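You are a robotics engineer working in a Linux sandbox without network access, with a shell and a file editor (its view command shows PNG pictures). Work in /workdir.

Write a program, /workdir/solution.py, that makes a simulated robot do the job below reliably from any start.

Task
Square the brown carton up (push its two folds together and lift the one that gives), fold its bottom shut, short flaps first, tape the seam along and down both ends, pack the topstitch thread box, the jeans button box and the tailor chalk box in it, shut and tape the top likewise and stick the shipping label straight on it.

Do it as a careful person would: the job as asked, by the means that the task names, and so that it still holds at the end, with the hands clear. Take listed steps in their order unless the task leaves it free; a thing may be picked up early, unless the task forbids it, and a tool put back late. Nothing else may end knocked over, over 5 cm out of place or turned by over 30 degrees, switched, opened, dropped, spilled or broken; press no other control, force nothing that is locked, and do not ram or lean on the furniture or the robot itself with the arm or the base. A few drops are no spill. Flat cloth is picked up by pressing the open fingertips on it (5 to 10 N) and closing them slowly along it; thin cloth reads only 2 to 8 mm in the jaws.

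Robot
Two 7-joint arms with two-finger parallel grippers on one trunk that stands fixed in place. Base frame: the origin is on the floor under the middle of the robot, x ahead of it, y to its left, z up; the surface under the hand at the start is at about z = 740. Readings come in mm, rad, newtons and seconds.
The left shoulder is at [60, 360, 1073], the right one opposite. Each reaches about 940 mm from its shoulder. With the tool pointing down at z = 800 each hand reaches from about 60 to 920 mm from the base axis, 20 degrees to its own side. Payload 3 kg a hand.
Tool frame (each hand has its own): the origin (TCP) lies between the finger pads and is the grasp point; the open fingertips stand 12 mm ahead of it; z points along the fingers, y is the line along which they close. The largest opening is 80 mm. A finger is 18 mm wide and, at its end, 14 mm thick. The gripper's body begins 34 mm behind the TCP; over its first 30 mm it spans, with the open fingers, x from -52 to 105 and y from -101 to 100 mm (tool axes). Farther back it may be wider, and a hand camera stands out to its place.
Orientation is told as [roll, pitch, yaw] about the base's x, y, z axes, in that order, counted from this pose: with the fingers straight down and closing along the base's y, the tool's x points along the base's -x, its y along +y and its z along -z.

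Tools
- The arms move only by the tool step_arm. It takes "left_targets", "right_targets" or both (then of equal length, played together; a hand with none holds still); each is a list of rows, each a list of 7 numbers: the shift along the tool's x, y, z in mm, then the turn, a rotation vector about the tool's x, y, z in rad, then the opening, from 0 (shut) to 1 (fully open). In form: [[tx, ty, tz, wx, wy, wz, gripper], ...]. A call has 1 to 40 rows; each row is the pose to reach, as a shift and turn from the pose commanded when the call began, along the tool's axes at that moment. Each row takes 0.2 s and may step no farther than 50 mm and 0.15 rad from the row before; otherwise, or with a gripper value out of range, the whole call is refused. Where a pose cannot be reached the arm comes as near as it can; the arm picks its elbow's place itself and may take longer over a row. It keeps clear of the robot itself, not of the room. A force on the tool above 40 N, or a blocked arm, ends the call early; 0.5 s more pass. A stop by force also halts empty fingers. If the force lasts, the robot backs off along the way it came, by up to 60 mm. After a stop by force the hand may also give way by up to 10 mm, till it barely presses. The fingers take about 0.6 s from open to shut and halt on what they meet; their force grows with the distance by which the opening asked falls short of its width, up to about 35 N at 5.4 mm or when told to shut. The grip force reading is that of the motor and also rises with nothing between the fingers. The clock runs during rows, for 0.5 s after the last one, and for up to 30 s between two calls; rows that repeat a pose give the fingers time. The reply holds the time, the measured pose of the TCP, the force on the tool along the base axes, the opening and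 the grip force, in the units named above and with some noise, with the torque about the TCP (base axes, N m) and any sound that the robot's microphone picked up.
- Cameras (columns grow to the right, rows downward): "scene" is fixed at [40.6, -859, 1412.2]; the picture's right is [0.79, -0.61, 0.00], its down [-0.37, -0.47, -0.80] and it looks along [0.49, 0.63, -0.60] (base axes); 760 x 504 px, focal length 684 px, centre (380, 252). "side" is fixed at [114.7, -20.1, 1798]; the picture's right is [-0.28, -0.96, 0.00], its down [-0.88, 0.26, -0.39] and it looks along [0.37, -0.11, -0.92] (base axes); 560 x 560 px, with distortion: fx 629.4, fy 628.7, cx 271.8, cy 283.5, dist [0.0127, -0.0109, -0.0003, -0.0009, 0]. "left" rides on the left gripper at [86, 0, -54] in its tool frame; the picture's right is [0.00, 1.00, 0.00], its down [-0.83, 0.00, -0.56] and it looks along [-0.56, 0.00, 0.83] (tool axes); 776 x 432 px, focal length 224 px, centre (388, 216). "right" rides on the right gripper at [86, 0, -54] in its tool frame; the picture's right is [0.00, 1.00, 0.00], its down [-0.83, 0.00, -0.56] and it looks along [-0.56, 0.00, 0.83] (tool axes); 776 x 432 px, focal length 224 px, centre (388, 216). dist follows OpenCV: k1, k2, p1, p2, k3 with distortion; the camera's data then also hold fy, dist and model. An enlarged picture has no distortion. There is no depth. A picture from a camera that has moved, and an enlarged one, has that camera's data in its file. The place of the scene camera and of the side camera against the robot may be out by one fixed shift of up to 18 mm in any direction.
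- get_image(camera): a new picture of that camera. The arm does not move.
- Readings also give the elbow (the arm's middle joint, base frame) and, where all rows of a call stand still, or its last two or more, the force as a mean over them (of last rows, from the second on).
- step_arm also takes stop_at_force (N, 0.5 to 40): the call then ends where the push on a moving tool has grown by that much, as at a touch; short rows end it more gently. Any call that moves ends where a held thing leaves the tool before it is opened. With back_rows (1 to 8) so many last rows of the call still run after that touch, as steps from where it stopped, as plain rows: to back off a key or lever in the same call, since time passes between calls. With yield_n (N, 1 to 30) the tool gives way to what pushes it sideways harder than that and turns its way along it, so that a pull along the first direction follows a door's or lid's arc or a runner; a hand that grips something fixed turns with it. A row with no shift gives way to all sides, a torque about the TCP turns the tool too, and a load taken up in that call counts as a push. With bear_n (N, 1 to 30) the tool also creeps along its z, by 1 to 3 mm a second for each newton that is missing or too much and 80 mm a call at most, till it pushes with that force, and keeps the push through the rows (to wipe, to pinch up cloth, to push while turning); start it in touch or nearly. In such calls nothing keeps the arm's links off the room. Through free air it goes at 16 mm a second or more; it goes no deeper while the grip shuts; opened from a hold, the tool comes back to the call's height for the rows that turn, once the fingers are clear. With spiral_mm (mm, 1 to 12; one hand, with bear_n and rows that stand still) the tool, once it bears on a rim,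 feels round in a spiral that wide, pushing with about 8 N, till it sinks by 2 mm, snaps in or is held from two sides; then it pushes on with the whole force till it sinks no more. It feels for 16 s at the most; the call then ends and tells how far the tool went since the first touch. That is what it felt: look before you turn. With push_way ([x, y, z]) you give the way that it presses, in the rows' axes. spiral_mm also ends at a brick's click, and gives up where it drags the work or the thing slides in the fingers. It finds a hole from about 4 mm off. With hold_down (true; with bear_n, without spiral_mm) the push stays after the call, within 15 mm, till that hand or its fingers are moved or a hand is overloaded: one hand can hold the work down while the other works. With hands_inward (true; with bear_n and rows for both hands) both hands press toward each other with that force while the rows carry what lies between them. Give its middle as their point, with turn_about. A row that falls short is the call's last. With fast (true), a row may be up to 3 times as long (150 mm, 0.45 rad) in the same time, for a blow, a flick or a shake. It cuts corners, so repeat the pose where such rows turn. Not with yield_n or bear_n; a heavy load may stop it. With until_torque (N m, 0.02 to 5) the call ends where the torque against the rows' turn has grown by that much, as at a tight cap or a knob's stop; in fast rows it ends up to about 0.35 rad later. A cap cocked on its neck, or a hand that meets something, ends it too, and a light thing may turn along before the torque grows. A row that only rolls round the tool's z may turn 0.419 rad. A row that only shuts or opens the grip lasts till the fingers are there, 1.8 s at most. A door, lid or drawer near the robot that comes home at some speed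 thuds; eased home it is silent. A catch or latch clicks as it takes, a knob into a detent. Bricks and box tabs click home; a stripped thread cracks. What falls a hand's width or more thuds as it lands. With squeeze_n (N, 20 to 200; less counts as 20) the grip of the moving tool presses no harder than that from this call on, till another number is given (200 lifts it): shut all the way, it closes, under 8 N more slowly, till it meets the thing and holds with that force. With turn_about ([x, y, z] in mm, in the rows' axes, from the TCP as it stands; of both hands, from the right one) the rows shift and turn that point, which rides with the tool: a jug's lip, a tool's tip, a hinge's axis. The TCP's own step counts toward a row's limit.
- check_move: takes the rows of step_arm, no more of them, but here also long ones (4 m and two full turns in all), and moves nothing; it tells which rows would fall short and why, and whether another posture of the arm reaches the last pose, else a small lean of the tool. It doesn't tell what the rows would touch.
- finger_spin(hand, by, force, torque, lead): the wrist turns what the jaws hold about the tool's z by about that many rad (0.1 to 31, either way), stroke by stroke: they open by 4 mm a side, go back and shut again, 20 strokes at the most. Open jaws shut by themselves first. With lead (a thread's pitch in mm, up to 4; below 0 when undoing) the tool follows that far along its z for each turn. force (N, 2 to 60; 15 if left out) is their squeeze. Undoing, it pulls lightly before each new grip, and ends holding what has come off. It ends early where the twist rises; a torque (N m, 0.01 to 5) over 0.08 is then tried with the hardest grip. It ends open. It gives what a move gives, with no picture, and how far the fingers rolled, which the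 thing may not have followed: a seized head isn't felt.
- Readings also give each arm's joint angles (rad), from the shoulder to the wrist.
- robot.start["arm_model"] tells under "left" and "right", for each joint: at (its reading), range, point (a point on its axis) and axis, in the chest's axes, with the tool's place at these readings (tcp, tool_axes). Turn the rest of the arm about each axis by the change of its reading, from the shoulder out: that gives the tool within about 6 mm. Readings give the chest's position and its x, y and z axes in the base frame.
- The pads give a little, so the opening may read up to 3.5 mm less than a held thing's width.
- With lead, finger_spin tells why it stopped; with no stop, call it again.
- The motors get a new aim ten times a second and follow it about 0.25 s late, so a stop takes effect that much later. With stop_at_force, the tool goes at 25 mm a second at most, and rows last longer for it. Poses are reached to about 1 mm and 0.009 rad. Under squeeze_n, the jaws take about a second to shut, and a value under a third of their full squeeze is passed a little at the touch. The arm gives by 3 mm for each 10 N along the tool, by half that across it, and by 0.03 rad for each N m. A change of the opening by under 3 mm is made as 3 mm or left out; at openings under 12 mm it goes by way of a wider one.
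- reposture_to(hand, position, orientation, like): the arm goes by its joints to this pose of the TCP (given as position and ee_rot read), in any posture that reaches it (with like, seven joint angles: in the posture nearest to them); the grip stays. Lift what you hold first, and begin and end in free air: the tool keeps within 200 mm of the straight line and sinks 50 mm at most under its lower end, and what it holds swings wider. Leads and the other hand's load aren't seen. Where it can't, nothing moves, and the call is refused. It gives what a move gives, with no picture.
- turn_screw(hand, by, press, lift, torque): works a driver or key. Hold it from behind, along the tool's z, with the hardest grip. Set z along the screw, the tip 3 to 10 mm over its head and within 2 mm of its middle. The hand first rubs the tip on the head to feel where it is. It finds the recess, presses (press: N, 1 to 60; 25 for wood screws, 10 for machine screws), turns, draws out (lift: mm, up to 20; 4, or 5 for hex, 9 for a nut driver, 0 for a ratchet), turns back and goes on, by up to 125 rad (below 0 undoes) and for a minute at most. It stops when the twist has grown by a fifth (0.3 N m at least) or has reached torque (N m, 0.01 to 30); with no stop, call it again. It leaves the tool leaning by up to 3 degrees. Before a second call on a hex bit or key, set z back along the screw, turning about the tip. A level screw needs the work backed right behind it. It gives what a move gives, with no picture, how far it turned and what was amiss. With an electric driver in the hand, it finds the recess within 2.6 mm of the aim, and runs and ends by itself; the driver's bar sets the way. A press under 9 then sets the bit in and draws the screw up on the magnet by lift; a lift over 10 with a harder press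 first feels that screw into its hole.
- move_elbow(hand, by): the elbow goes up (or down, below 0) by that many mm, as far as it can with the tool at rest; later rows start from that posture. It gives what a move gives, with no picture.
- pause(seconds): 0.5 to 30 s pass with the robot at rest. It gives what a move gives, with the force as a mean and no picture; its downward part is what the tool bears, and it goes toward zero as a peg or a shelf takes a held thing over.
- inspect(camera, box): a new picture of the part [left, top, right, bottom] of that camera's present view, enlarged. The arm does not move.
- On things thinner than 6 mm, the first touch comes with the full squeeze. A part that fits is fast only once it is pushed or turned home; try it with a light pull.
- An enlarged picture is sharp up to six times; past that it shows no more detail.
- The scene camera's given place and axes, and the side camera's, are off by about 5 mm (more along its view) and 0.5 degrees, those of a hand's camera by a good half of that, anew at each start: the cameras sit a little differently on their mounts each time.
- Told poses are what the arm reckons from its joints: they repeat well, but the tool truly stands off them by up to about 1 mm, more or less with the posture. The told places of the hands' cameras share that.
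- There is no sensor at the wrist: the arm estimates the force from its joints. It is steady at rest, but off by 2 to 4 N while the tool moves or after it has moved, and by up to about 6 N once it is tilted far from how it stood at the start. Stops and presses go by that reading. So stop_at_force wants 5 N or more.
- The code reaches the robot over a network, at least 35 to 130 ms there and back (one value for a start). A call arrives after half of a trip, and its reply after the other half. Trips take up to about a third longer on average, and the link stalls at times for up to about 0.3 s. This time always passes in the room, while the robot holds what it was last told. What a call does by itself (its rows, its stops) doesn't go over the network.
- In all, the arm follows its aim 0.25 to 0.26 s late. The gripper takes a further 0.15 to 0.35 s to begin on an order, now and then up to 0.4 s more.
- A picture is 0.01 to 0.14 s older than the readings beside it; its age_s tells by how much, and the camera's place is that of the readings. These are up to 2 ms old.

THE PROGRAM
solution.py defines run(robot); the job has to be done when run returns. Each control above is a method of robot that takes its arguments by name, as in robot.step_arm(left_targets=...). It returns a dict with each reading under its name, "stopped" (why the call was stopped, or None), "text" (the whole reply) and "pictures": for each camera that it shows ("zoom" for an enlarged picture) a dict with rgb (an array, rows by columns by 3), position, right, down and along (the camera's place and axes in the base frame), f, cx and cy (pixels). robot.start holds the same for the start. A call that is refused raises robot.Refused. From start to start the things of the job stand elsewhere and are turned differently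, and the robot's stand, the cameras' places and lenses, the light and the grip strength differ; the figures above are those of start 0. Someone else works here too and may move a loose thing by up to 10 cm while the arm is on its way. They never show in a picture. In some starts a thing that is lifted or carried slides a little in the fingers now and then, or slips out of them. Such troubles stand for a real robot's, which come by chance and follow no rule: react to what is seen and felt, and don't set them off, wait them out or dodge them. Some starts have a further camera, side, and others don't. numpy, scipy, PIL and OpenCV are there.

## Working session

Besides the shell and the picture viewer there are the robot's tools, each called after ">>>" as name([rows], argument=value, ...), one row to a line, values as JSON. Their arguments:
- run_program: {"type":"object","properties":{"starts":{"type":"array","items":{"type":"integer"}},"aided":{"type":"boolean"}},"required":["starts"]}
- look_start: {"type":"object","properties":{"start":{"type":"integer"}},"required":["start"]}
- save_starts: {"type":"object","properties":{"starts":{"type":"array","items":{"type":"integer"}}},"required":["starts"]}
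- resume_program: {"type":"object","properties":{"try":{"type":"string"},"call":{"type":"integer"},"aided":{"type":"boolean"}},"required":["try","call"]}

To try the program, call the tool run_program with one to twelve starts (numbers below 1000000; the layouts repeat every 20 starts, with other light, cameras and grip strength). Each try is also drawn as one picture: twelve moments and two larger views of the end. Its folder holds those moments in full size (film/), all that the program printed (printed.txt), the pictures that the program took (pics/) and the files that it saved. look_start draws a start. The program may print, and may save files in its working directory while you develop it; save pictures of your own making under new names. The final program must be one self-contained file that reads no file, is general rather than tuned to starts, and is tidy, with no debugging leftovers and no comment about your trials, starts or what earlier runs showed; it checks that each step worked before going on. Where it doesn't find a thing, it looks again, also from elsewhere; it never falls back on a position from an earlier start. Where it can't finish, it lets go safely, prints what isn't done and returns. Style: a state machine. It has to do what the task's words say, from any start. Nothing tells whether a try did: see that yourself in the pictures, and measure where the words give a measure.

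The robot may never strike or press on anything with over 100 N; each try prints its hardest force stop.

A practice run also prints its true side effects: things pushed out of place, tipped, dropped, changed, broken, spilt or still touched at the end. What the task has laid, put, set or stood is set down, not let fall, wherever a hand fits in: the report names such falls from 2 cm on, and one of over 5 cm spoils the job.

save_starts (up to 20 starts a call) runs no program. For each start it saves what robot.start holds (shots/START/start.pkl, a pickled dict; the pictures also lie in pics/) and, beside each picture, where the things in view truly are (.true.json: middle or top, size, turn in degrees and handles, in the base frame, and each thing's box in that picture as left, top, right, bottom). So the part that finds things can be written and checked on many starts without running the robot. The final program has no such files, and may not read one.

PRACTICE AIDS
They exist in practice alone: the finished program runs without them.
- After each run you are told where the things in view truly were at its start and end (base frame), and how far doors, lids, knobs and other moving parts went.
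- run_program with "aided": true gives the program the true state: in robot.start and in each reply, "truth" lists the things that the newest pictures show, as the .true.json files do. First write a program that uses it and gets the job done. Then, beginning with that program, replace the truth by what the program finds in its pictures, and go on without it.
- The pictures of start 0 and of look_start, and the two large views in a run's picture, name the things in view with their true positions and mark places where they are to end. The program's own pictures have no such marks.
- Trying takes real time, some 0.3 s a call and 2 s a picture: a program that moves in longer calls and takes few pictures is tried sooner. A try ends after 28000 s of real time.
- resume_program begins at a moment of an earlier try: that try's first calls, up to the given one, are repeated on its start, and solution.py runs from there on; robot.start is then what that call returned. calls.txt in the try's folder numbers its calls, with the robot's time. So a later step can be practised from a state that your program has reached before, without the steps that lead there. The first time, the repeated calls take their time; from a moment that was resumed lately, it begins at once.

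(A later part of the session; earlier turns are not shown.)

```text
[417]   carton [495.3, -275.2, 18.4] [-2, 90, 90, 90, 90] s0.73 err [3.8, -1.2, -0.1, 0.5]
   label None
Traceback (most recent call last):
  File "solution.py", line 811, in reposture
    reply = self.call("reposture_to", hand=hand, position=pose.p.tolist(),
  File "solution.py", line 2023, in call
    r = _call(self, control, **a)
  File "solution.py", line 713, in call
    raise Refusal(f"{control} was refused: {refusal}") from None
<run_path>.Refusal: reposture_to was refused: it found no way there; nothing moved
stopped
END t=868 calls=426 fails=['label', 'label', 'label', 'label', 'label', 'label']

start 67: the program ran to its end; ended at 1267 s after 612 calls; force stops 0; side effects: none; picture: runs/080_start67/film.png
truly, at the start (base frame, mm): brown carton middle [485.0, -200.0, 742.0], turned -90.0 degrees; topstitch thread box middle [515.0, 164.0, 757.0], turned 78.0 degrees; brown carton inside top [440.0, -200.0, 818.0], turned -90.0 degrees; jeans button box middle [348.0, -5.0, 755.0], turned -48.0 degrees; tailor chalk box middle [327.0, 236.0, 752.0], turned 91.0 degrees; shipping label middle [595.0, 80.0, 815.0], turned -90.0 degrees; label feeder middle [621.0, 80.0, 777.0], turned -90.0 degrees; brown carton back top flap middle [573.0, -350.0, 751.0], turned to 0.0 degrees (shut 90.0, open 0.0); brown carton back wall middle [485.0, -350.0, 751.0], turned to 178.0 degrees (shut 90.0, open 0.0); brown carton right top flap middle [569.0, -385.0, 744.0], turned to -0.0 degrees (shut 90.0, open 0.0); brown carton right wall middle [484.0, -385.0, 744.0], turned to 2.0 degrees (shut 90.0, open 0.0); brown carton front top flap middle [574.0, -200.0, 742.0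], turned to 0.0 degrees (shut 90.0, open 0.0); brown carton back bottom flap middle [396.0, -350.0, 751.0], turned to 0.0 degrees (shut 90.0, open 0.0); brown carton left top flap middle [570.0, -165.0, 748.0], turned to 0.0 degrees (shut 90.0, open 0.0); carton leaflet middle [814.0, -250.0, 873.0], turned -90.0 degrees; brown carton right bottom flap middle [400.0, -385.0, 744.0], turned to -0.0 degrees (shut 90.0, open 0.0)
truly, at the end (base frame, mm): brown carton middle [487.0, -354.0, 792.0], turned -160.0 degrees; topstitch thread box middle [467.0, -290.0, 761.0], turned 110.0 degrees; brown carton inside top [461.0, -282.0, 748.0], turned -160.0 degrees; jeans button box middle [462.0, -279.0, 817.0], turned 110.0 degrees; tailor chalk box middle [463.0, -279.0, 790.0], turned -70.0 degrees; shipping label middle [483.0, -236.0, 845.0], turned -70.0 degrees; red tape gun middle [470.0, -570.0, 769.0], turned 11.0 degrees; brown carton front top flap middle [474.0, -319.0, 843.0], turned to 90.5 degrees (shut 90.0, open 0.0); brown carton right top flap middle [395.0, -308.0, 834.0], turned to 97.2 degrees (shut 90.0, open 0.0); brown carton right wall middle [359.0, -320.0, 792.0], turned to 92.2 degrees (shut 90.0, open 0.0); brown carton back top flap middle [453.0, -244.0, 843.0], turned to 90.5 degrees (shut 90.0, open 0.0); brown carton left top flap middle [533.0, -255.0, 835.0], turned to 96.6 degrees (shut 90.0, open 0.0); brown carton front bottom flap middle [474.0, -319.0, 742.0], turned to 90.0 degrees (shut 90.0, open 0.0)
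truly, parts that move: brown carton back top flap turns from 90 (shut) to 0 (open) degrees: 0 at the start, -73.3 to 90.5 on the way, 90.5 at the end; brown carton back wall turns from 90 (shut) to 0 (open) degrees: 178 at the start, 45 to 178 on the way, 87.8 at the end; brown carton right top flap turns from 90 (shut) to 0 (open) degrees: -0 at the start, -0.1 to 164.9 on the way, 97.2 at the end; brown carton right wall turns from 90 (shut) to 0 (open) degrees: 2 at the start, 2 to 135 on the way, 92.2 at the end; brown carton front top flap turns from 90 (shut) to 0 (open) degrees: 0 at the start, -73.8 to 90.5 on the way, 90.5 at the end; brown carton back bottom flap turns from 90 (shut) to 0 (open) degrees: 0 at the start, -2 to 90.5 on the way, 90 at the end; brown carton left top flap turns from 90 (shut) to 0 (open) degrees: 0 at the start, 0 to 163.9 on the way, 96.6 at the end; brown carton right bottom flap turns from 90 (shut) to 0 (open) degrees: -0 at the start, -0 to 164.1 on the way, 93 at the end
ured one']
       ([415.3, -136.4, 1194.9], [-0.2, 0.8, -1.7], [0.91, -0.01, 0.04, 1.84, 0.04, 1.05, -0.12]) ([503.3, -619.9, 955.1], [-2.0, -1.4, -2.5], [-0.93, 0.28, 0.35, 2.0, 0.13, 1.27, -0.22])
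tape: what the hand held slipped out
[133]   close gun [492.6, -592.9, -22.7] False err [-0.4, -0.9, 0.3]
[156]   [169] SLID gun [[-214, 18, 163], [-259, 73, 266]] w 0.0
   [169] ['heard: thud', 'stopped in row 20 (right hand): the held thing left the tool; the commanded pose is now the measured one']
       ([416.4, -136.2, 1194.8], [0.8, -1.2, -0.8], [0.87, -0.01, 0.08, 1.84, 0.03, 1.05, -0.12]) ([532.2, -530.8, 1055.5], [-0.2, -1.9, -3.6], [-0.85, 0.37, 0.36, 1.69, 0.37, 1.85, 0.31])
tape: what the hand held slipped out
[172]   close gun [629.1, -486.6, -67.0] True err [1.1, 3.4, -1.0]
   [205] SLID gun [[25, 0, 0], [8, 0, 0]] w 22.0
   [206] SLID gun [[-34, 0, 1], [-12, 1, 5]] w 22.0
   [208] SLID gun [[147, 1, -131], [51, 1, -38]] w 22.0
   close gun [483.4, -630.1, -34.3] False err [-0.6, -1.1, 0.7]
[230][242] <r> <rr> <r> <rrrrrrr> <r> <r> <rr> <s>[286]   tape 100 100 100
[296] turn_over   work place [490.0, -270.0, 18.0]
[311] flare[322][328] pack[339]   packed topstitch thread box [0,-2,4] -90 99
[362]   [375] ['stopped in row 4 (left hand): the held thing left the tool; the commanded pose is now the measured one']
       ([326.8, 236.4, 845.9], [0.9, -0.5, -0.3], [1.19, -0.2, -0.77, 2.93, -0.71, 0.59, -0.48]) ([422.6, -549.5, 1120.1], [-1.3, -2.2, -1.2], [-0.48, -0.44, 0.0, 2.38, -0.02, 1.23, -0.47])
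pack: what the hand held slipped out
[381]   packed tailor chalk box [-1,-1,38] 90 98
[405]   [419] SLID jeans button box [[-35, -2, 199]] w 29.2
   [419] ['heard: thud', 'stopped in row 3 (left hand): the held thing left the tool; the commanded pose is now the measured one']
       ([360.8, -33.1, 973.4], [-0.1, -0.8, -0.3], [0.96, 0.1, -0.03, 2.16, -0.04, 1.13, -0.13]) ([421.8, -549.5, 1120.3], [-1.6, 0.5, -3.6], [-0.47, -0.44, -0.0, 2.39, -0.02, 1.23, -0.47])
pack: what the hand held slipped out
[425]   packed jeans button box [0,-1,62] 90 90
[452][452] short_flaps[461][467] long_flaps[478][488][494] tape <r> <rr> <r> <rrrrrr> <r> <r> <srs>   [530] SLID gun [[0, -3, 5], [0, -5, 5]] w 44.0
[532]   tape 100 81 100
[542] label   label None
[567]   label (array([32., 35.,  0.]), np.float64(-0.7), 0.99)
[573] press_label   label (array([31., 36.,  0.]), np.float64(-0.4), 0.99)
[590] return_gun[604]END t=1266 calls=612 fails=['tape', 'tape', 'pack', 'pack']

start 68: the program ran to its end; ended at 944 s after 436 calls; force stops 0; side effects: none; picture: runs/080_start68/film.png
truly, at the start (base frame, mm): brown carton middle [483.0, -200.0, 742.0], turned -95.0 degrees; topstitch thread box middle [549.0, 104.0, 757.0], turned -21.0 degrees; brown carton inside top [438.0, -196.0, 818.0], turned -95.0 degrees; jeans button box middle [470.0, -26.0, 755.0], turned 157.0 degrees; tailor chalk box middle [404.0, 185.0, 752.0], turned 96.0 degrees; shipping label middle [665.0, 32.0, 815.0], turned -92.0 degrees; label feeder middle [691.0, 31.0, 777.0], turned -92.0 degrees; brown carton back top flap middle [559.0, -357.0, 751.0], turned to 0.0 degrees (shut 90.0, open 0.0); brown carton back wall middle [470.0, -349.0, 751.0], turned to 178.0 degrees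 (shut 90.0, open 0.0); brown carton front top flap middle [571.0, -207.0, 742.0], turned to 0.0 degrees (shut 90.0, open 0.0); brown carton right wall middle [467.0, -385.0, 744.0], turned to 2.0 degrees (shut 90.0, open 0.0); brown carton left top flap middle [570.0, -172.0, 748.0], turned to 0.0 degrees (shut 90.0, open 0.0); brown carton left wall middle [485.0, -165.0, 748.0], turned to 2.0 degrees (shut 90.0, open 0.0); brown carton back bottom flap middle [382.0, -342.0, 751.0], turned to 0.0 degrees (shut 90.0, open 0.0); carton leaflet middle [834.0, -323.0, 873.0], turned -98.0 degrees; brown carton right bottom flap middle [383.0, -377.0, 744.0], turned to -0.0 degrees (shut 90.0, open 0.0)
truly, at the end (base frame, mm): brown carton middle [494.0, -353.0, 792.0], turned -160.0 degrees; topstitch thread box middle [465.0, -283.0, 761.0], turned -70.0 degrees; brown carton inside top [469.0, -280.0, 748.0], turned -160.0 degrees; jeans button box middle [459.0, -280.0, 817.0], turned -70.0 degrees; tailor chalk box middle [462.0, -281.0, 790.0], turned -70.0 degrees; shipping label middle [491.0, -234.0, 845.0], turned -70.0 degrees; red tape gun middle [519.0, -541.0, 769.0], turned 17.0 degrees; brown carton front top flap middle [482.0, -317.0, 843.0], turned to 90.4 degrees (shut 90.0, open 0.0); brown carton right top flap middle [396.0, -305.0, 834.0], turned to 97.3 degrees (shut 90.0, open 0.0); brown carton right wall middle [361.0, -319.0, 792.0], turned to 87.9 degrees (shut 90.0, open 0.0); brown carton left top flap middle [536.0, -258.0, 836.0], turned to 95.3 degrees (shut 90.0, open 0.0); brown carton back top flap middle [451.0, -246.0, 843.0], turned to 90.5 degrees (shut 90.0, open 0.0); brown carton front bottom flap middle [482.0, -317.0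, 742.0], turned to 90.0 degrees (shut 90.0, open 0.0); brown carton left wall middle [571.0, -244.0, 792.0], turned to 87.9 degrees (shut 90.0, open 0.0)
truly, parts that move: brown carton back top flap turns from 90 (shut) to 0 (open) degrees: 0 at the start, -75.1 to 90.5 on the way, 90.5 at the end; brown carton back wall turns from 90 (shut) to 0 (open) degrees: 178 at the start, 45.1 to 178 on the way, 92.1 at the end; brown carton front top flap turns from 90 (shut) to 0 (open) degrees: 0 at the start, -74.2 to 90.5 on the way, 90.4 at the end; brown carton right wall turns from 90 (shut) to 0 (open) degrees: 2 at the start, 2 to 134.9 on the way, 87.9 at the end; brown carton left top flap turns from 90 (shut) to 0 (open) degrees: 0 at the start, 0 to 162.3 on the way, 95.3 at the end; brown carton left wall turns from 90 (shut) to 0 (open) degrees: 2 at the start, 2 to 134.9 on the way, 87.9 at the end; brown carton back bottom flap turns from 90 (shut) to 0 (open) degrees: 0 at the start, -2 to 90.5 on the way, 90 at the end; brown carton right bottom flap turns from 90 (shut) to 0 (open) degrees: -0 at the start, -0 to 164.6 on the way, 93.9 at the end
[0] survey   table [297.0, -880.0, 0.0] leaflet [741.0, -310.0, -8.0]
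   err [ 2.5 30.5  0.5]
[18] park_gun grip 26.4 [31] place_flat lying [483, -201, -95, 2]    drag to [560.0, -250.0, -90.0]
[40] lying [553, -250, -92, 2] [48] square_up[61] lying [555, -252, -92, 90] [69] stand_up   work place [490.0, -270.0, 18.0]
[78] short_flaps[88][94] long_flaps[106][116][122] tape <r> <rr> <r> <rrrrrrr> <r> <r> <rr> <s>[158]   tape 100 100 100
[168] turn_over   work place [490.0, -270.0, 18.0]
[183] flare[194][200] pack[211]   packed topstitch thread box [0,1,4] 90 100
[233]   packed tailor chalk box [0,1,37] -90 100
[254]   packed jeans button box [2,-1,61] 90 93
[276][276] short_flaps[285][291] long_flaps[302][312][318] tape <r> <rr> <r> <rrrrrrr> <r> <r> <rrsr> <srs>[356]   tape 100 100 100
[366] label   label None
[391]   label (array([39., 37.,  0.]), np.float64(0.5), 1.0)
[397] press_label   label (array([39., 36.,  0.]), np.float64(0.3), 1.0)
[414] return_gun[428]END t=944 calls=436 fails=[]

start 69: the program ran to its end; ended at 969 s after 463 calls; force stops 0; side effects: none; picture: runs/080_start69/film.png
truly, at the start (base frame, mm): brown carton middle [517.0, -285.0, 742.0], turned -104.0 degrees; topstitch thread box middle [574.0, -51.0, 757.0], turned -121.0 degrees; brown carton inside top [474.0, -274.0, 818.0], turned -104.0 degrees; jeans button box middle [569.0, 154.0, 755.0], turned 174.0 degrees; tailor chalk box middle [427.0, -60.0, 752.0], turned 35.0 degrees; shipping label middle [684.0, 29.0, 815.0], turned -81.0 degrees; label feeder middle [709.0, 32.0, 777.0], turned -81.0 degrees; brown carton back wall middle [481.0, -430.0, 751.0], turned to 178.0 degrees (shut 90.0, open 0.0); brown carton back top flap middle [568.0, -452.0, 751.0], turned to 0.0 degrees (shut 90.0, open 0.0); brown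 carton back bottom flap middle [395.0, -409.0, 751.0], turned to 0.0 degrees (shut 90.0, open 0.0); brown carton left wall middle [526.0, -251.0, 748.0], turned to 2.0 degrees (shut 90.0, open 0.0); brown carton front top flap middle [603.0, -306.0, 742.0], turned to 0.0 degrees (shut 90.0, open 0.0); brown carton left top flap middle [608.0, -271.0, 748.0], turned to 0.0 degrees (shut 90.0, open 0.0); brown carton front bottom flap middle [431.0, -264.0, 742.0], turned to 0.0 degrees (shut 90.0, open 0.0); brown carton left bottom flap middle [443.0, -230.0, 748.0], turned to 0.0 degrees (shut 90.0, open 0.0); red tape gun middle [550.0, -661.0, 769.0], turned 24.0 degrees
truly, at the end (base frame, mm): brown carton middle [494.0, -351.0, 792.0], turned -160.0 degrees; topstitch thread box middle [468.0, -293.0, 761.0], turned 109.0 degrees; brown carton inside top [468.0, -279.0, 748.0], turned -160.0 degrees; jeans button box middle [462.0, -281.0, 817.0], turned 110.0 degrees; tailor chalk box middle [462.0, -281.0, 790.0], turned -70.0 degrees; shipping label middle [490.0, -233.0, 845.0], turned -69.0 degrees; red tape gun middle [550.0, -660.0, 769.0], turned 25.0 degrees; brown carton front top flap middle [481.0, -315.0, 843.0], turned to 90.4 degrees (shut 90.0, open 0.0)
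truly, parts that move: brown carton back wall turns from 90 (shut) to 0 (open) degrees: 178 at the start, 45 to 178 on the way, 92.5 at the end; brown carton back top flap turns from 90 (shut) to 0 (open) degrees: 0 at the start, -74.6 to 90.5 on the way, 90.5 at the end; brown carton back bottom flap turns from 90 (shut) to 0 (open) degrees: 0 at the start, -2.1 to 90.5 on the way, 90 at the end; brown carton left wall turns from 90 (shut) to 0 (open) degrees: 2 at the start, 2 to 135 on the way, 87.5 at the end; brown carton front top flap turns from 90 (shut) to 0 (open) degrees: 0 at the start, -72.6 to 90.5 on the way, 90.4 at the end; brown carton left top flap turns from 90 (shut) to 0 (open) degrees: 0 at the start, 0 to 163.1 on the way, 95.6 at the end; brown carton front bottom flap turns from 90 (shut) to 0 (open) degrees: 0 at the start, 0 to 90.4 on the way, 90 at the end; brown carton left bottom flap turns from 90 (shut) to 0 (open) degrees: 0 at the start, 0 to 160.3 on the way, 90.3 at the end
[0] survey   table [342.0, -883.0, 0.0] leaflet [814.0, -365.0, 6.0]
   err [2.4 1.4 1.7]
[18] park_gun grip 23.0 [31] place_flat lying [518, -287, -104, 2]    [42] MOVED topstitch thread box [574.0, -51.0, 757.0] [557.0, 23.0, 757.0] -121.0 0
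   [49] MOVED topstitch thread box [557.0, 23.0, 757.0] [567.0, 30.0, 757.0] -122.0 0
   [49] MOVED tailor chalk box [427.0, -60.0, 752.0] [487.0, -22.0, 752.0] 35.0 0
   drag to [480.0, -190.0, -90.0]
[54] lying [482, -197, -91, 2]    drag to [540.0, -300.0, -100.0]
[66] lying [539, -301, -100, 2] [74] square_up[87] lying [541, -302, -100, 91] [95] stand_up   work place [490.0, -270.0, 18.0]
[104] short_flaps[114][120] long_flaps[132][142][148] tape <r> <rr> <r> <rrrrrrr> <r> <r> <r> <rs>[186]   tape 100 100 100
[196] turn_over   work place [490.0, -270.0, 18.0]
[211] flare[222][228] pack[239]   packed topstitch thread box [-1,-1,4] 90 99
[261]   packed tailor chalk box [-1,0,38] 90 100
[282]   packed jeans button box [-1,0,62] 90 100
[303][303] short_flaps[312][318] long_flaps[329][339][345] tape <r> <rr> <r> <r> <rrrrrr> <r> <r> <rr> <s>[383]   tape 100 100 100
[393] label   label None
[418]   label (array([40., 36.,  0.]), np.float64(0.6), 0.99)
[424] press_label   label (array([41., 36.,  0.]), np.float64(0.7), 0.99)
[441] return_gun[455]END t=969 calls=463 fails=[]

start 74: the program ran to its end; ended at 912 s after 435 calls; force stops 0; side effects: none; picture: runs/080_start74/film.png
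truly, at the start (base frame, mm): brown carton middle [561.0, -190.0, 742.0], turned -69.0 degrees; topstitch thread box middle [540.0, 276.0, 757.0], turned 171.0 degrees; brown carton inside top [519.0, -206.0, 818.0], turned -69.0 degrees; jeans button box middle [565.0, 9.0, 755.0], turned 25.0 degrees; tailor chalk box middle [595.0, 120.0, 752.0], turned -63.0 degrees; shipping label middle [806.0, 13.0, 815.0], turned -99.0 degrees; brown carton back wall middle [614.0, -331.0, 751.0], turned to 178.0 degrees (shut 90.0, open 0.0); brown carton back bottom flap middle [531.0, -362.0, 751.0], turned to 0.0 degrees (shut 90.0, open 0.0); brown carton back top flap middle [697.0, -299.0, 751.0], turned to 0.0 degrees (shut 90.0, open 0.0); brown carton right bottom flap middle [547.0, -393.0, 744.0], turned to -0.0 degrees (shut 90.0, open 0.0); brown carton front bottom flap middle [478.0, -222.0, 742.0], turned to 0.0 degrees (shut 90.0, open 0.0); brown carton left wall middle [549.0, -158.0, 748.0], turned to 2.0 degrees (shut 90.0, open 0.0); brown carton front top flap middle [644.0, -159.0, 742.0], turned to 0.0 degrees (shut 90.0, open 0.0); brown carton left bottom flap middle [469.0, -188.0, 748.0], turned to 0.0 degrees (shut 90.0, open 0.0); brown carton left top flap middle [628.0, -127.0, 748.0], turned to 0.0 degrees (shut 90.0, open 0.0); label feeder middle [832.0, 9.0, 777.0], turned -99.0 degrees
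truly, at the end (base frame, mm): brown carton middle [557.0, -346.0, 792.0], turned -156.0 degrees; topstitch thread box middle [525.0, -280.0, 760.0], turned 114.0 degrees; brown carton inside top [525.0, -276.0, 748.0], turned -156.0 degrees; jeans button box middle [527.0, -287.0, 816.0], turned -66.0 degrees; tailor chalk box middle [527.0, -286.0, 789.0], turned 114.0 degrees; shipping label middle [544.0, -228.0, 845.0], turned -65.0 degrees; red tape gun middle [685.0, -534.0, 769.0], turned 6.0 degrees; brown carton front top flap middle [541.0, -311.0, 843.0], turned to 90.4 degrees (shut 90.0, open 0.0); brown carton left top flap middle [590.0, -248.0, 835.0], turned to 96.0 degrees (shut 90.0, open 0.0); brown carton right top flap middle [454.0, -306.0, 834.0], turned to 97.3 degrees (shut 90.0, open 0.0); brown carton back top flap middle [504.0, -243.0, 843.0], turned to 90.5 degrees (shut 90.0, open 0.0); brown carton front bottom flap middle [541.0, -311.0, 742.0], turned to 90.0 degrees (shut 90.0, open 0.0); brown carton right wall middle [420.0, -323.0, 792.0], turned to 87.7 degrees (shut 90.0, open 0.0); brown carton left wall middle [624.0, -231.0, 792.0], turned to 87.7 degrees (shut 90.0, open 0.0); brown carton left bottom flap middle [590.0, -248.0, 747.0], turned to 91.7 degrees (shut 90.0, open 0.0)
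truly, parts that move: brown carton back wall turns from 90 (shut) to 0 (open) degrees: 178 at the start, 45.1 to 178 on the way, 92.3 at the end; brown carton back bottom flap turns from 90 (shut) to 0 (open) degrees: 0 at the start, -2.1 to 90.5 on the way, 90 at the end; brown carton back top flap turns from 90 (shut) to 0 (open) degrees: 0 at the start, -74.7 to 90.5 on the way, 90.5 at the end; brown carton right bottom flap turns from 90 (shut) to 0 (open) degrees: -0 at the start, -0 to 164.5 on the way, 93.5 at the end; brown carton front bottom flap turns from 90 (shut) to 0 (open) degrees: 0 at the start, 0 to 90.5 on the way, 90 at the end; brown carton left wall turns from 90 (shut) to 0 (open) degrees: 2 at the start, 2 to 134.9 on the way, 87.7 at the end; brown carton front top flap turns from 90 (shut) to 0 (open) degrees: 0 at the start, -74.3 to 90.5 on the way, 90.4 at the end; brown carton left bottom flap turns from 90 (shut) to 0 (open) degrees: 0 at the start, 0 to 161.8 on the way, 91.7 at the end
[0] survey   table [441.0, -832.0, 0.0] leaflet [925.0, -254.0, -4.0]
   err [2.  1.6 0.8]
[16] park_gun grip 39.6 [29] place_flat lying [562, -191, -69, 2]    drag to [550.0, -250.0, -75.0]
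[38] lying [551, -247, -75, 2] [46] square_up[59] lying [554, -250, -75, 90] [67] stand_up   work place [540.0, -260.0, 18.0]
[76] short_flaps[86][92] long_flaps[104][114][120] tape <r> <rr> <r> <rrrrrr> <r> <r> <rr> <s>[158]   tape 100 100 100
[168] turn_over   work place [540.0, -270.0, 18.0]
[183] flare[194][200] pack[211]   packed topstitch thread box [-1,2,3] -90 99
[233]   packed tailor chalk box [-1,-1,37] -90 100
[254]   packed jeans button box [-1,-1,61] 90 94
[275][275] short_flaps[284][290] long_flaps[301][311][317] tape <r> <rr> <r> <rrrrrrr> <r> <r> <rr> <s>[355]   tape 100 100 100
[365] label   label None
[390]   label (array([40., 36.,  0.]), np.float64(0.4), 0.99)
[396] press_label   label (array([40., 36.,  0.]), np.float64(0.5), 0.99)
[413] return_gun[427]END t=912 calls=435 fails=[]

start 75: the program ran to its end; ended at 907 s after 433 calls; force stops 0; side effects: none; picture: runs/080_start75/film.png
truly, at the start (base frame, mm): brown carton middle [400.0, -143.0, 742.0], turned -80.0 degrees; topstitch thread box middle [429.0, 66.0, 757.0], turned -109.0 degrees; brown carton inside top [356.0, -151.0, 818.0], turned -80.0 degrees; jeans button box middle [625.0, 155.0, 755.0], turned 99.0 degrees; tailor chalk box middle [430.0, 233.0, 752.0], turned -172.0 degrees; shipping label middle [633.0, 4.0, 815.0], turned -61.0 degrees; brown carton back top flap middle [514.0, -275.0, 751.0], turned to 0.0 degrees (shut 90.0, open 0.0); brown carton back wall middle [426.0, -291.0, 751.0], turned to 178.0 degrees (shut 90.0, open 0.0); brown carton right wall middle [432.0, -326.0, 744.0], turned to 2.0 degrees (shut 90.0, open 0.0); label feeder middle [656.0, 16.0, 777.0], turned -61.0 degrees; brown carton front top flap middle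 [487.0, -128.0, 742.0], turned to 0.0 degrees (shut 90.0, open 0.0); brown carton back bottom flap middle [339.0, -306.0, 751.0], turned to 0.0 degrees (shut 90.0, open 0.0); brown carton right bottom flap middle [349.0, -340.0, 744.0], turned to -0.0 degrees (shut 90.0, open 0.0); brown carton left top flap middle [477.0, -94.0, 748.0], turned to 0.0 degrees (shut 90.0, open 0.0); brown carton left wall middle [394.0, -109.0, 748.0], turned to 2.0 degrees (shut 90.0, open 0.0); brown carton front bottom flap middle [312.0, -159.0, 742.0], turned to 0.0 degrees (shut 90.0, open 0.0)
truly, at the end (base frame, mm): brown carton middle [494.0, -349.0, 792.0], turned -159.0 degrees; topstitch thread box middle [463.0, -280.0, 761.0], turned 111.0 degrees; brown carton inside top [466.0, -277.0, 748.0], turned -159.0 degrees; jeans button box middle [462.0, -281.0, 817.0], turned -69.0 degrees; tailor chalk box middle [463.0, -281.0, 790.0], turned 111.0 degrees; shipping label middle [488.0, -227.0, 845.0], turned -69.0 degrees; red tape gun middle [609.0, -599.0, 769.0], turned 14.0 degrees; brown carton front top flap middle [480.0, -313.0, 843.0], turned to 90.4 degrees (shut 90.0, open 0.0); brown carton right top flap middle [394.0, -304.0, 835.0], turned to 96.2 degrees (shut 90.0, open 0.0); brown carton left top flap middle [533.0, -253.0, 835.0], turned to 96.1 degrees (shut 90.0, open 0.0)
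truly, parts that move: brown carton back top flap turns from 90 (shut) to 0 (open) degrees: 0 at the start, -74 to 90.5 on the way, 90.4 at the end; brown carton back wall turns from 90 (shut) to 0 (open) degrees: 178 at the start, 45 to 178 on the way, 92.6 at the end; brown carton right wall turns from 90 (shut) to 0 (open) degrees: 2 at the start, 2 to 135 on the way, 87.4 at the end; brown carton front top flap turns from 90 (shut) to 0 (open) degrees: 0 at the start, -74.6 to 90.5 on the way, 90.4 at the end; brown carton back bottom flap turns from 90 (shut) to 0 (open) degrees: 0 at the start, -2 to 90.5 on the way, 90 at the end; brown carton right bottom flap turns from 90 (shut) to 0 (open) degrees: -0 at the start, -0 to 162.9 on the way, 92.7 at the end; brown carton left top flap turns from 90 (shut) to 0 (open) degrees: 0 at the start, 0 to 163.8 on the way, 96.1 at the end; brown carton left wall turns from 90 (shut) to 0 (open) degrees: 2 at the start, 2 to 135 on the way, 87.4 at the end
[0] survey   table [294.0, -829.0, 0.0] leaflet [774.0, -203.0, 0.0]
   err [1.4 1.2 0.5]
[18] park_gun grip 28.9 [31] place_flat lying [399, -143, -80, 2]    drag to [450.0, -240.0, -100.0]
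[40] lying [449, -239, -100, 2] [48] square_up[61] lying [449, -242, -99, 90] [69] stand_up   work place [490.0, -270.0, 18.0]
[78] short_flaps[88][94] long_flaps[106][116][122] tape <r> <rr> <r> <rrrrrr> <r> <r> <rr> <s>[158]   tape 100 100 100
[168] turn_over   work place [490.0, -270.0, 18.0]
[183] flare[194][200] pack[211]   packed topstitch thread box [2,-2,4] 90 99
[233]   packed tailor chalk box [0,-1,38] 90 89
[254]   packed jeans button box [1,3,62] 90 91
[275][275] short_flaps[284][290] long_flaps[301][311][317] tape <r> <rr> <r> <r> <rrrrrr> <r> <r> <rr> <s>[353]   tape 100 100 100
[363] label   label None
[388]   label (array([42., 39.,  0.]), np.float64(-0.3), 0.99)
[394] press_label   label (array([43., 39.,  0.]), np.float64(-0.4), 0.99)
[411] return_gun[425]END t=907 calls=433 fails=[]

start 77: the program ran to its end; ended at 968 s after 456 calls; force stops 0; side effects: none; picture: runs/080_start77/film.png
truly, at the start (base frame, mm): brown carton middle [506.0, -98.0, 742.0], turned -102.0 degrees; topstitch thread box middle [537.0, 105.0, 757.0], turned 3.0 degrees; brown carton inside top [463.0, -88.0, 818.0], turned -102.0 degrees; jeans button box middle [409.0, 221.0, 755.0], turned -33.0 degrees; tailor chalk box middle [349.0, 30.0, 752.0], turned -172.0 degrees; shipping label middle [662.0, 95.0, 815.0], turned -109.0 degrees; label feeder middle [687.0, 86.0, 777.0], turned -109.0 degrees; brown carton back top flap middle [561.0, -263.0, 751.0], turned to 0.0 degrees (shut 90.0, open 0.0); brown carton back wall middle [474.0, -244.0, 751.0], turned to 178.0 degrees (shut 90.0, open 0.0); brown carton right top flap middle [549.0, -297.0, 744.0], turned to -0.0 degrees (shut 90.0, open 0.0); brown carton right wall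 middle [466.0, -278.0, 744.0], turned to 2.0 degrees (shut 90.0, open 0.0); brown carton front top flap middle [593.0, -117.0, 742.0], turned to 0.0 degrees (shut 90.0, open 0.0); brown carton back bottom flap middle [387.0, -225.0, 751.0], turned to 0.0 degrees (shut 90.0, open 0.0); brown carton left top flap middle [597.0, -82.0, 748.0], turned to 0.0 degrees (shut 90.0, open 0.0); brown carton left wall middle [514.0, -63.0, 748.0], turned to 2.0 degrees (shut 90.0, open 0.0); brown carton right bottom flap middle [383.0, -260.0, 744.0], turned to -0.0 degrees (shut 90.0, open 0.0)
truly, at the end (base frame, mm): brown carton middle [500.0, -342.0, 792.0], turned -157.0 degrees; topstitch thread box middle [467.0, -272.0, 761.0], turned -67.0 degrees; brown carton inside top [470.0, -271.0, 748.0], turned -157.0 degrees; jeans button box middle [460.0, -279.0, 817.0], turned 115.0 degrees; tailor chalk box middle [472.0, -279.0, 790.0], turned 113.0 degrees; shipping label middle [486.0, -226.0, 845.0], turned -67.0 degrees; red tape gun middle [565.0, -578.0, 769.0], turned 34.0 degrees; brown carton front top flap middle [485.0, -307.0, 843.0], turned to 90.4 degrees (shut 90.0, open 0.0); brown carton right top flap middle [399.0, -300.0, 834.0], turned to 97.6 degrees (shut 90.0, open 0.0); brown carton left top flap middle [536.0, -245.0, 835.0], turned to 95.9 degrees (shut 90.0, open 0.0); brown carton right wall middle [365.0, -316.0, 792.0], turned to 87.7 degrees (shut 90.0, open 0.0); brown carton back top flap middle [450.0, -238.0, 843.0], turned to 90.5 degrees (shut 90.0, open 0.0)
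truly, parts that move: brown carton back top flap turns from 90 (shut) to 0 (open) degrees: 0 at the start, -75.1 to 90.6 on the way, 90.5 at the end; brown carton back wall turns from 90 (shut) to 0 (open) degrees: 178 at the start, 45.1 to 178 on the way, 92.3 at the end; brown carton right top flap turns from 90 (shut) to 0 (open) degrees: -0 at the start, -0.2 to 165.7 on the way, 97.6 at the end; brown carton right wall turns from 90 (shut) to 0 (open) degrees: 2 at the start, 2 to 134.9 on the way, 87.7 at the end; brown carton front top flap turns from 90 (shut) to 0 (open) degrees: 0 at the start, -74.1 to 90.5 on the way, 90.4 at the end; brown carton back bottom flap turns from 90 (shut) to 0 (open) degrees: 0 at the start, -2.1 to 90.5 on the way, 90.1 at the end; brown carton left top flap turns from 90 (shut) to 0 (open) degrees: 0 at the start, 0 to 163.4 on the way, 95.9 at the end; brown carton left wall turns from 90 (shut) to 0 (open) degrees: 2 at the start, 2 to 134.9 on the way, 87.7 at the end
[0] survey   table [294.0, -835.0, 0.0] leaflet [762.0, -281.0, 2.0]
   err [2.1 0.8 0.5]
[15] park_gun grip 37.1 [28] place_flat lying [508, -98, -103, 2]    drag to [470.0, -190.0, -85.0]
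[37] lying [468, -190, -85, 2] [45] square_up[58] lying [470, -192, -85, 90] [66] stand_up   work place [490.0, -270.0, 18.0]
[75] short_flaps[85][91] long_flaps[103][113][119] tape <r> <rr> <r> <rrrrr> <r> <r> <rr> <s>[157]   tape 100 100 100
[167] turn_over   carton [495.8, -271.7, 19.1] [3, 90, 90, 90, 90] s0.70 err [2.8, 0.8, 0.3, 0.5]
   work place [490.0, -270.0, 18.0]
[182] flare[193][199] pack[210]   [226] SLID topstitch thread box [[-3, 0, 6]] w 48.4
   packed topstitch thread box [1,0,4] 90 99
[232]   [246] SLID tailor chalk box [[-1, 1, 7]] w 51.6
   packed tailor chalk box [-1,2,38] -90 99
[253]   [266] ['stopped in row 4 (left hand): the held thing left the tool; the commanded pose is now the measured one']
       ([407.5, 221.3, 846.4], [2.4, -0.6, -0.5], [0.4, 0.07, -0.01, 2.63, -0.08, 0.7, -0.11]) ([422.2, -550.1, 1121.1], [1.2, -0.3, -1.1], [-0.47, -0.44, -0.0, 2.38, -0.02, 1.23, -0.47])
pack: what the hand held slipped out
[272]   packed jeans button box [1,-1,62] 90 86
[296][296] short_flaps[305][311] long_flaps[322][332][338] tape <r> <rr> <r> <rrrrrrr> <r> <r> <rsr> <s>[376]   tape 100 100 100
[386] label   label None
[411]   label (array([34., 36.,  0.]), np.float64(-0.5), 0.99)
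[417] press_label   label (array([36., 35.,  0.]), np.float64(-0.6), 0.99)
[434] return_gun[448]END t=968 calls=456 fails=['pack']
```

```bash
cd /workdir; ls runs/080_start59 runs/080_start63; python3 - <<'EOF'
import cv2,numpy as np
fs=['080_start59/fail6.png','080_start63/fail1.png','080_start63/fail2.png','080_start62/fail1.png']
ims=[cv2.imread('/workdir/runs/'+f) for f in fs]
ims=[cv2.resize(i,(760,504)) for i in ims]
cv2.imwrite('/workdir/v/a.png',np.vstack([np.hstack(ims[:2]),np.hstack(ims[2:])]))
EOF
cat runs/080_start59/printed.txt | head -30; cat runs/080_start63/notes.txt
```

```text
runs/080_start59:
calls.txt
fail1.png
fail2.png
fail3.png
fail4.png
fail5.png
fail6.png
film
film.png
notes.txt
pics
printed.txt
replies.pkl
snap.pkl
solution.py
views.pkl

runs/080_start63:
calls.txt
fail1.png
fail2.png
fail3.png
fail4.png
fail5.png
fail6.png
film
film.png
notes.txt
pics
printed.txt
replies.pkl
snap.pkl
solution.py
views.pkl
[0] survey   table [288.0, -880.0, 0.0] leaflet [720.0, -218.0, 10.0]
   err [1.2 1.8 0.4]
[17] park_gun grip 21.8 [30] place_flat lying [434, -261, -71, 2]    drag to [420.0, -280.0, -90.0]
[39] lying [425, -281, -87, 2]    drag to [420.0, -280.0, -90.0]
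[51] lying [422, -281, -89, 2] [59] square_up[72] lying [425, -282, -89, 90] [80] stand_up   work place [490.0, -270.0, 18.0]
[89] short_flaps[99][105] long_flaps[117][127][133] tape   [141] SLID gun [[-313, 64, 109], [-375, 109, 224]] w 0.0
   [141] ['heard: thud', 'stopped in row 25 (right hand): the held thing left the tool; the commanded pose is now the measured one']
       ([415.1, -136.2, 1195.0], [0.7, 0.4, 1.1], [0.92, -0.01, 0.03, 1.84, 0.03, 1.05, -0.12]) ([551.8, -464.2, 1132.0], [3.4, -2.6, 0.9], [-0.85, 0.37, 0.39, 1.64, 0.7, 2.06, 0.78])
tape: what the hand held slipped out
   [143] SLID gun [[-314, 66, 111], [-379, 109, 228]] w 0.0
[143]   close gun [650.3, -430.6, -74.8] True err [2.3, 1.4, 0.2]
   [172] ['the right forearm leant on something, up to 25 N']
   [173] ['the right forearm leant on something, up to 26 N']
   [174] ['the right forearm leant on something, up to 22 N']
   [175] ['the right forearm leant on something, up to 22 N']
   [176] SLID gun [[19, 0, 3], [7, 1, 4]] w 22.0
   [177] SLID gun [[-228, -40, 62], [-291, -126, 128]] w 0.0
   [177] ['stopped in row 7 (right hand): the held thing left the tool; the commanded pose is now the measured one']
       ([421.8, 290.1, 1120.7], [1.8, 1.0, -0.3], [0.18, -0.57, 0.0, 2.49, 0.01, 1.26, 0.18]) ([557.8, -640.5, 1053.5], [2.8, 2.3, -0.7], [-0.08, -0.03, -0.38, 2.23, -0.48, 0.7, -1.92])
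tape: what the hand held slipped out
   [179] MOVED red tape gun [576.0, -485.0, 775.0] [556.0, -464.0, 769.0] -129.0 0
[180]   close gun [556.4, -464.5, -128.5] False err [0.4, -0.5, 0.5]
   close gun [558.6, -466.3, -73.5] False err [0.6, -0.3, 0.5]
   [211] ['stopped in row 3 (right hand): the held thing left the tool; the commanded pose is now the measured one']
       ([421.9, 290.0, 1120.8], [1.8, -0.6, 1.2], [0.18, -0.57, 0.0, 2.49, 0.01, 1.26, 0.18]) ([533.0, -435.6, 814.2], [1.9, 0.1, -2.0], [-0.21, 0.31, 0.03, 2.46, -0.89, 0.36, 1.94])
tape: what the hand held slipped out
[217]   close gun [560.3, -464.3, -73.7] False err [1.3, -0.3, 0.3]
[241][253] <r> <r> <r> <rrrrrr> <r> <r> <r> <s>[299]   tape 100 100 100
[309] turn_over   work place [490.0, -270.0, 18.0]
[324] flare[335][341] pack[352]   [368] MOVED topstitch thread box [506.0, 96.0, 757.0] [488.0, 114.0, 757.0] 133.0 0
[37] pressed 1 [0,1,9] [1,0,6]
[52] 35 [5,13,-2] [-4,-13,5]
[53] 84 [2,11,-1] [-4,-10,18]
[58] bent [1,0,2] ([0.0, 0.0, 0.0, 0.1], 134.9)
[85] short [-1,-4,4] [0,4,4] ([159.4, 164.0, 0.0, -0.2], 89.3)
[113] long [4,-6,7] [0,3,14] ([94.3, 96.8, 87.0, 90.5], 87.4)
[137] wall 0 False [124,-1,133] [3,1,0] [0,-1,13]
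[139] wall -3 False [121,0,133] [4,2,-1] [0,-1,13]
[141] wall -6 False [119,-1,134] [5,1,-1] [0,-1,13]
[143] wall -9 True [116,-1,133] [4,2,0] [0,-1,13]
[145] top [59,1,193] [1,0,8] 0 22
[149] near [-87,-1,193] [0,0,10]
[154] wall 0 False [-125,-1,165] [-3,-1,0] [-2,2,19]
[156] wall 2 False [-123,-1,165] [-3,-1,0] [-2,2,19]
[158] wall 4 False [-122,-1,166] [-3,-2,-1] [-2,1,19]
[159] down [-120,-2,133] [-3,-1,0] [-2,2,19] 23
[177] tape 100 19 100
```

View /workdir/v/a.png

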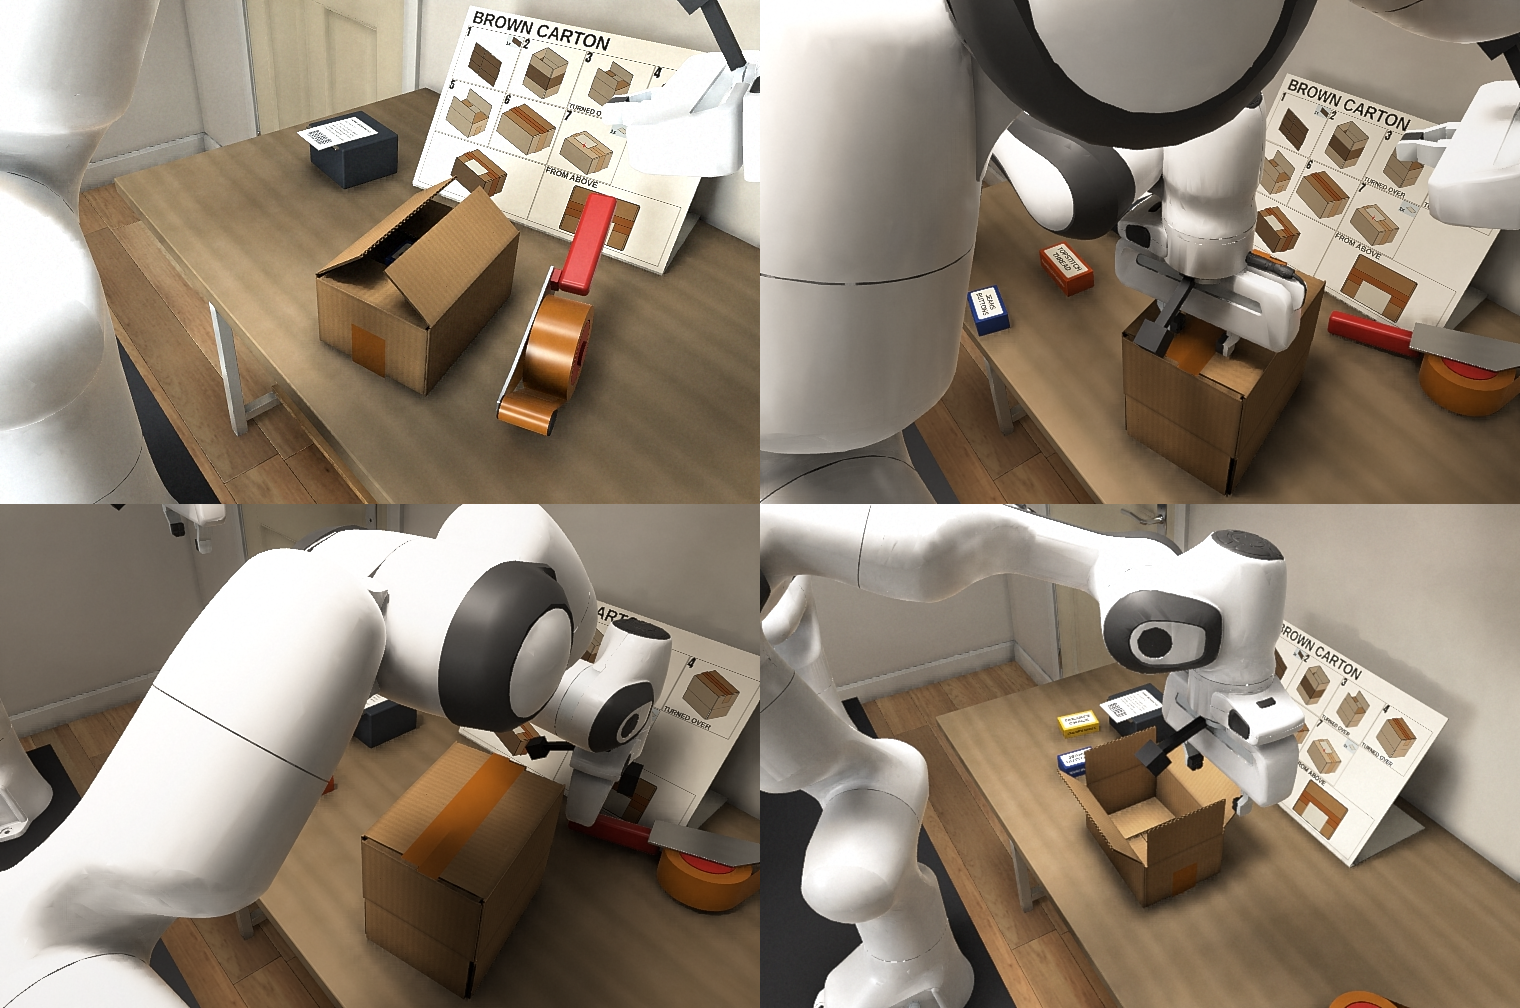

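```bash
cd /workdir; for r in runs/080* runs/076*; do echo "$(basename $r) $(grep -o 'grip [0-9.]*' $r/printed.txt | head -1) $(grep -E 'wall|down' $r/notes.txt | grep -E '\[-1[12][0-9],' | sed -E 's/^\[[0-9]+\] //; s/wall //; s/True/T/; s/False/F/' | awk '{if($1=="down") printf "| d%s w%s || ", $3,$5; else printf "%s%s %s ", $1,$2,$4}')"; done; grep -n "reposture_to" runs/080_start64/calls.txt | tail -4 | cut -c1-260; sed -n 370,378p runs/080_start64/calls.txt | cut -c1-200;  sed -n 238,250p runs/080_start62/calls.txt | cut -c1-200
```

```text
080_start59 grip 21.8 0T [-5,-2,-1] | d[-5,-1,-1] w23 || 
080_start60 grip 40.8 0T [-8,-1,1] | d[-7,-2,2] w22 || 0T [-6,-2,0] | d[-7,-2,1] w22 || 
080_start61 grip 35.7 0T [-6,0,0] | d[-4,0,-2] w22 || 0T [-7,0,2] | d[-5,-1,2] w22 || 
080_start62 grip 43.6 0T [-6,-3,0] | d[-4,-1,1] w22 || 
080_start63 grip 20.0 0F [-3,-1,0] 2F [-3,-1,0] 4F [-3,-2,-1] | d[-3,-1,0] w23 || 
080_start64 grip 30.6 0T [-4,-2,-1] | d[-7,-1,0] w22 || 0T [-4,-4,0] | d[-6,-2,3] w23 || 
080_start67 grip 21.4 0T [-6,0,-2] | d[-4,1,1] w23 || 0T [-4,0,0] | d[-1,1,0] w23 || 
080_start68 grip 26.4 0T [-4,0,0] | d[-4,0,0] w22 || 0T [-4,-3,1] | d[-4,-4,1] w22 || 
080_start69 grip 23.0 0T [-3,-1,0] | d[-2,-1,1] w22 || 0T [-5,-2,1] | d[-3,-1,-1] w22 || 
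080_start74 grip 39.6 0T [-6,-2,2] | d[-7,-2,2] w22 || 0T [-6,-4,2] | d[-6,-3,2] w22 || 
080_start75 grip 28.9 0T [-6,-1,1] | d[-3,-1,0] w22 || 0T [-6,-2,0] | d[-4,-1,-1] w22 || 
080_start77 grip 37.1 0T [-5,-1,2] | d[-6,-3,3] w22 || 0T [-5,-4,0] | d[-5,-2,1] w22 || 
076_start14 grip 35.0 0T [-4,-1,0] | d[-4,-2,2] w22 || 0T [-7,-3,2] | d[-6,-2,2] w22 || 
076_start18 grip 22.4 0T [-4,0,0] | d[-3,1,2] w22 || 0T [-4,-2,2] | d[-2,-1,-1] w22 || 
076_start45 grip 25.5 0T [-6,-1,2] | d[-6,-1,3] w22 || 0T [-4,-3,1] | d[-3,0,2] w23 || 
076_start50 grip 40.7 0T [-7,-2,0] | d[-7,-1,3] w22 || 
076_start51 grip 42.7 0T [-5,-1,1] | d[-6,-3,3] w22 || 0T [-5,-3,0] | d[-5,-4,1] w22 || 
076_start52 grip 25.2 0T [-4,-1,1] | d[-2,0,0] w23 || 0T [-4,0,1] | d[-3,0,0] w22 || 
076_start53 grip 34.6 0T [-5,-1,-1] | d[-7,-2,1] w22 || 0T [-6,-4,2] | d[-6,-3,4] w22 || 
076_start55 grip 29.8 0T [-5,-1,1] | d[-6,-1,2] w22 || 
076_start56 grip 24.5 0T [-5,-2,-1] | d[-4,-1,1] w23 || 0T [-4,-2,-1] | d[-2,-1,-1] w23 || 
076_start57  
408:408 859.6 s reposture_to
409:409 862.1 s reposture_to
412:412 865.2 s reposture_to
413:413 867.7 s reposture_to
370 806.0 s inspect
371 806.1 s inspect
372 809.0 s reposture_to
373 810.8 s reposture_to
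374 811.0 s get_image
375 812.4 s pause
376 814.4 s reposture_to
377 816.3 s reposture_to
378 816.4 s inspect
238 534.8 s step_arm
239 536.0 s step_arm
240 538.7 s reposture_to
241 540.7 s reposture_to
242 540.8 s inspect
243 540.9 s inspect
244 546.5 s reposture_to
245 548.4 s reposture_to
246 548.6 s get_image
247 550.0 s pause
248 552.1 s reposture_to
249 554.6 s reposture_to
250 554.7 s inspect
```

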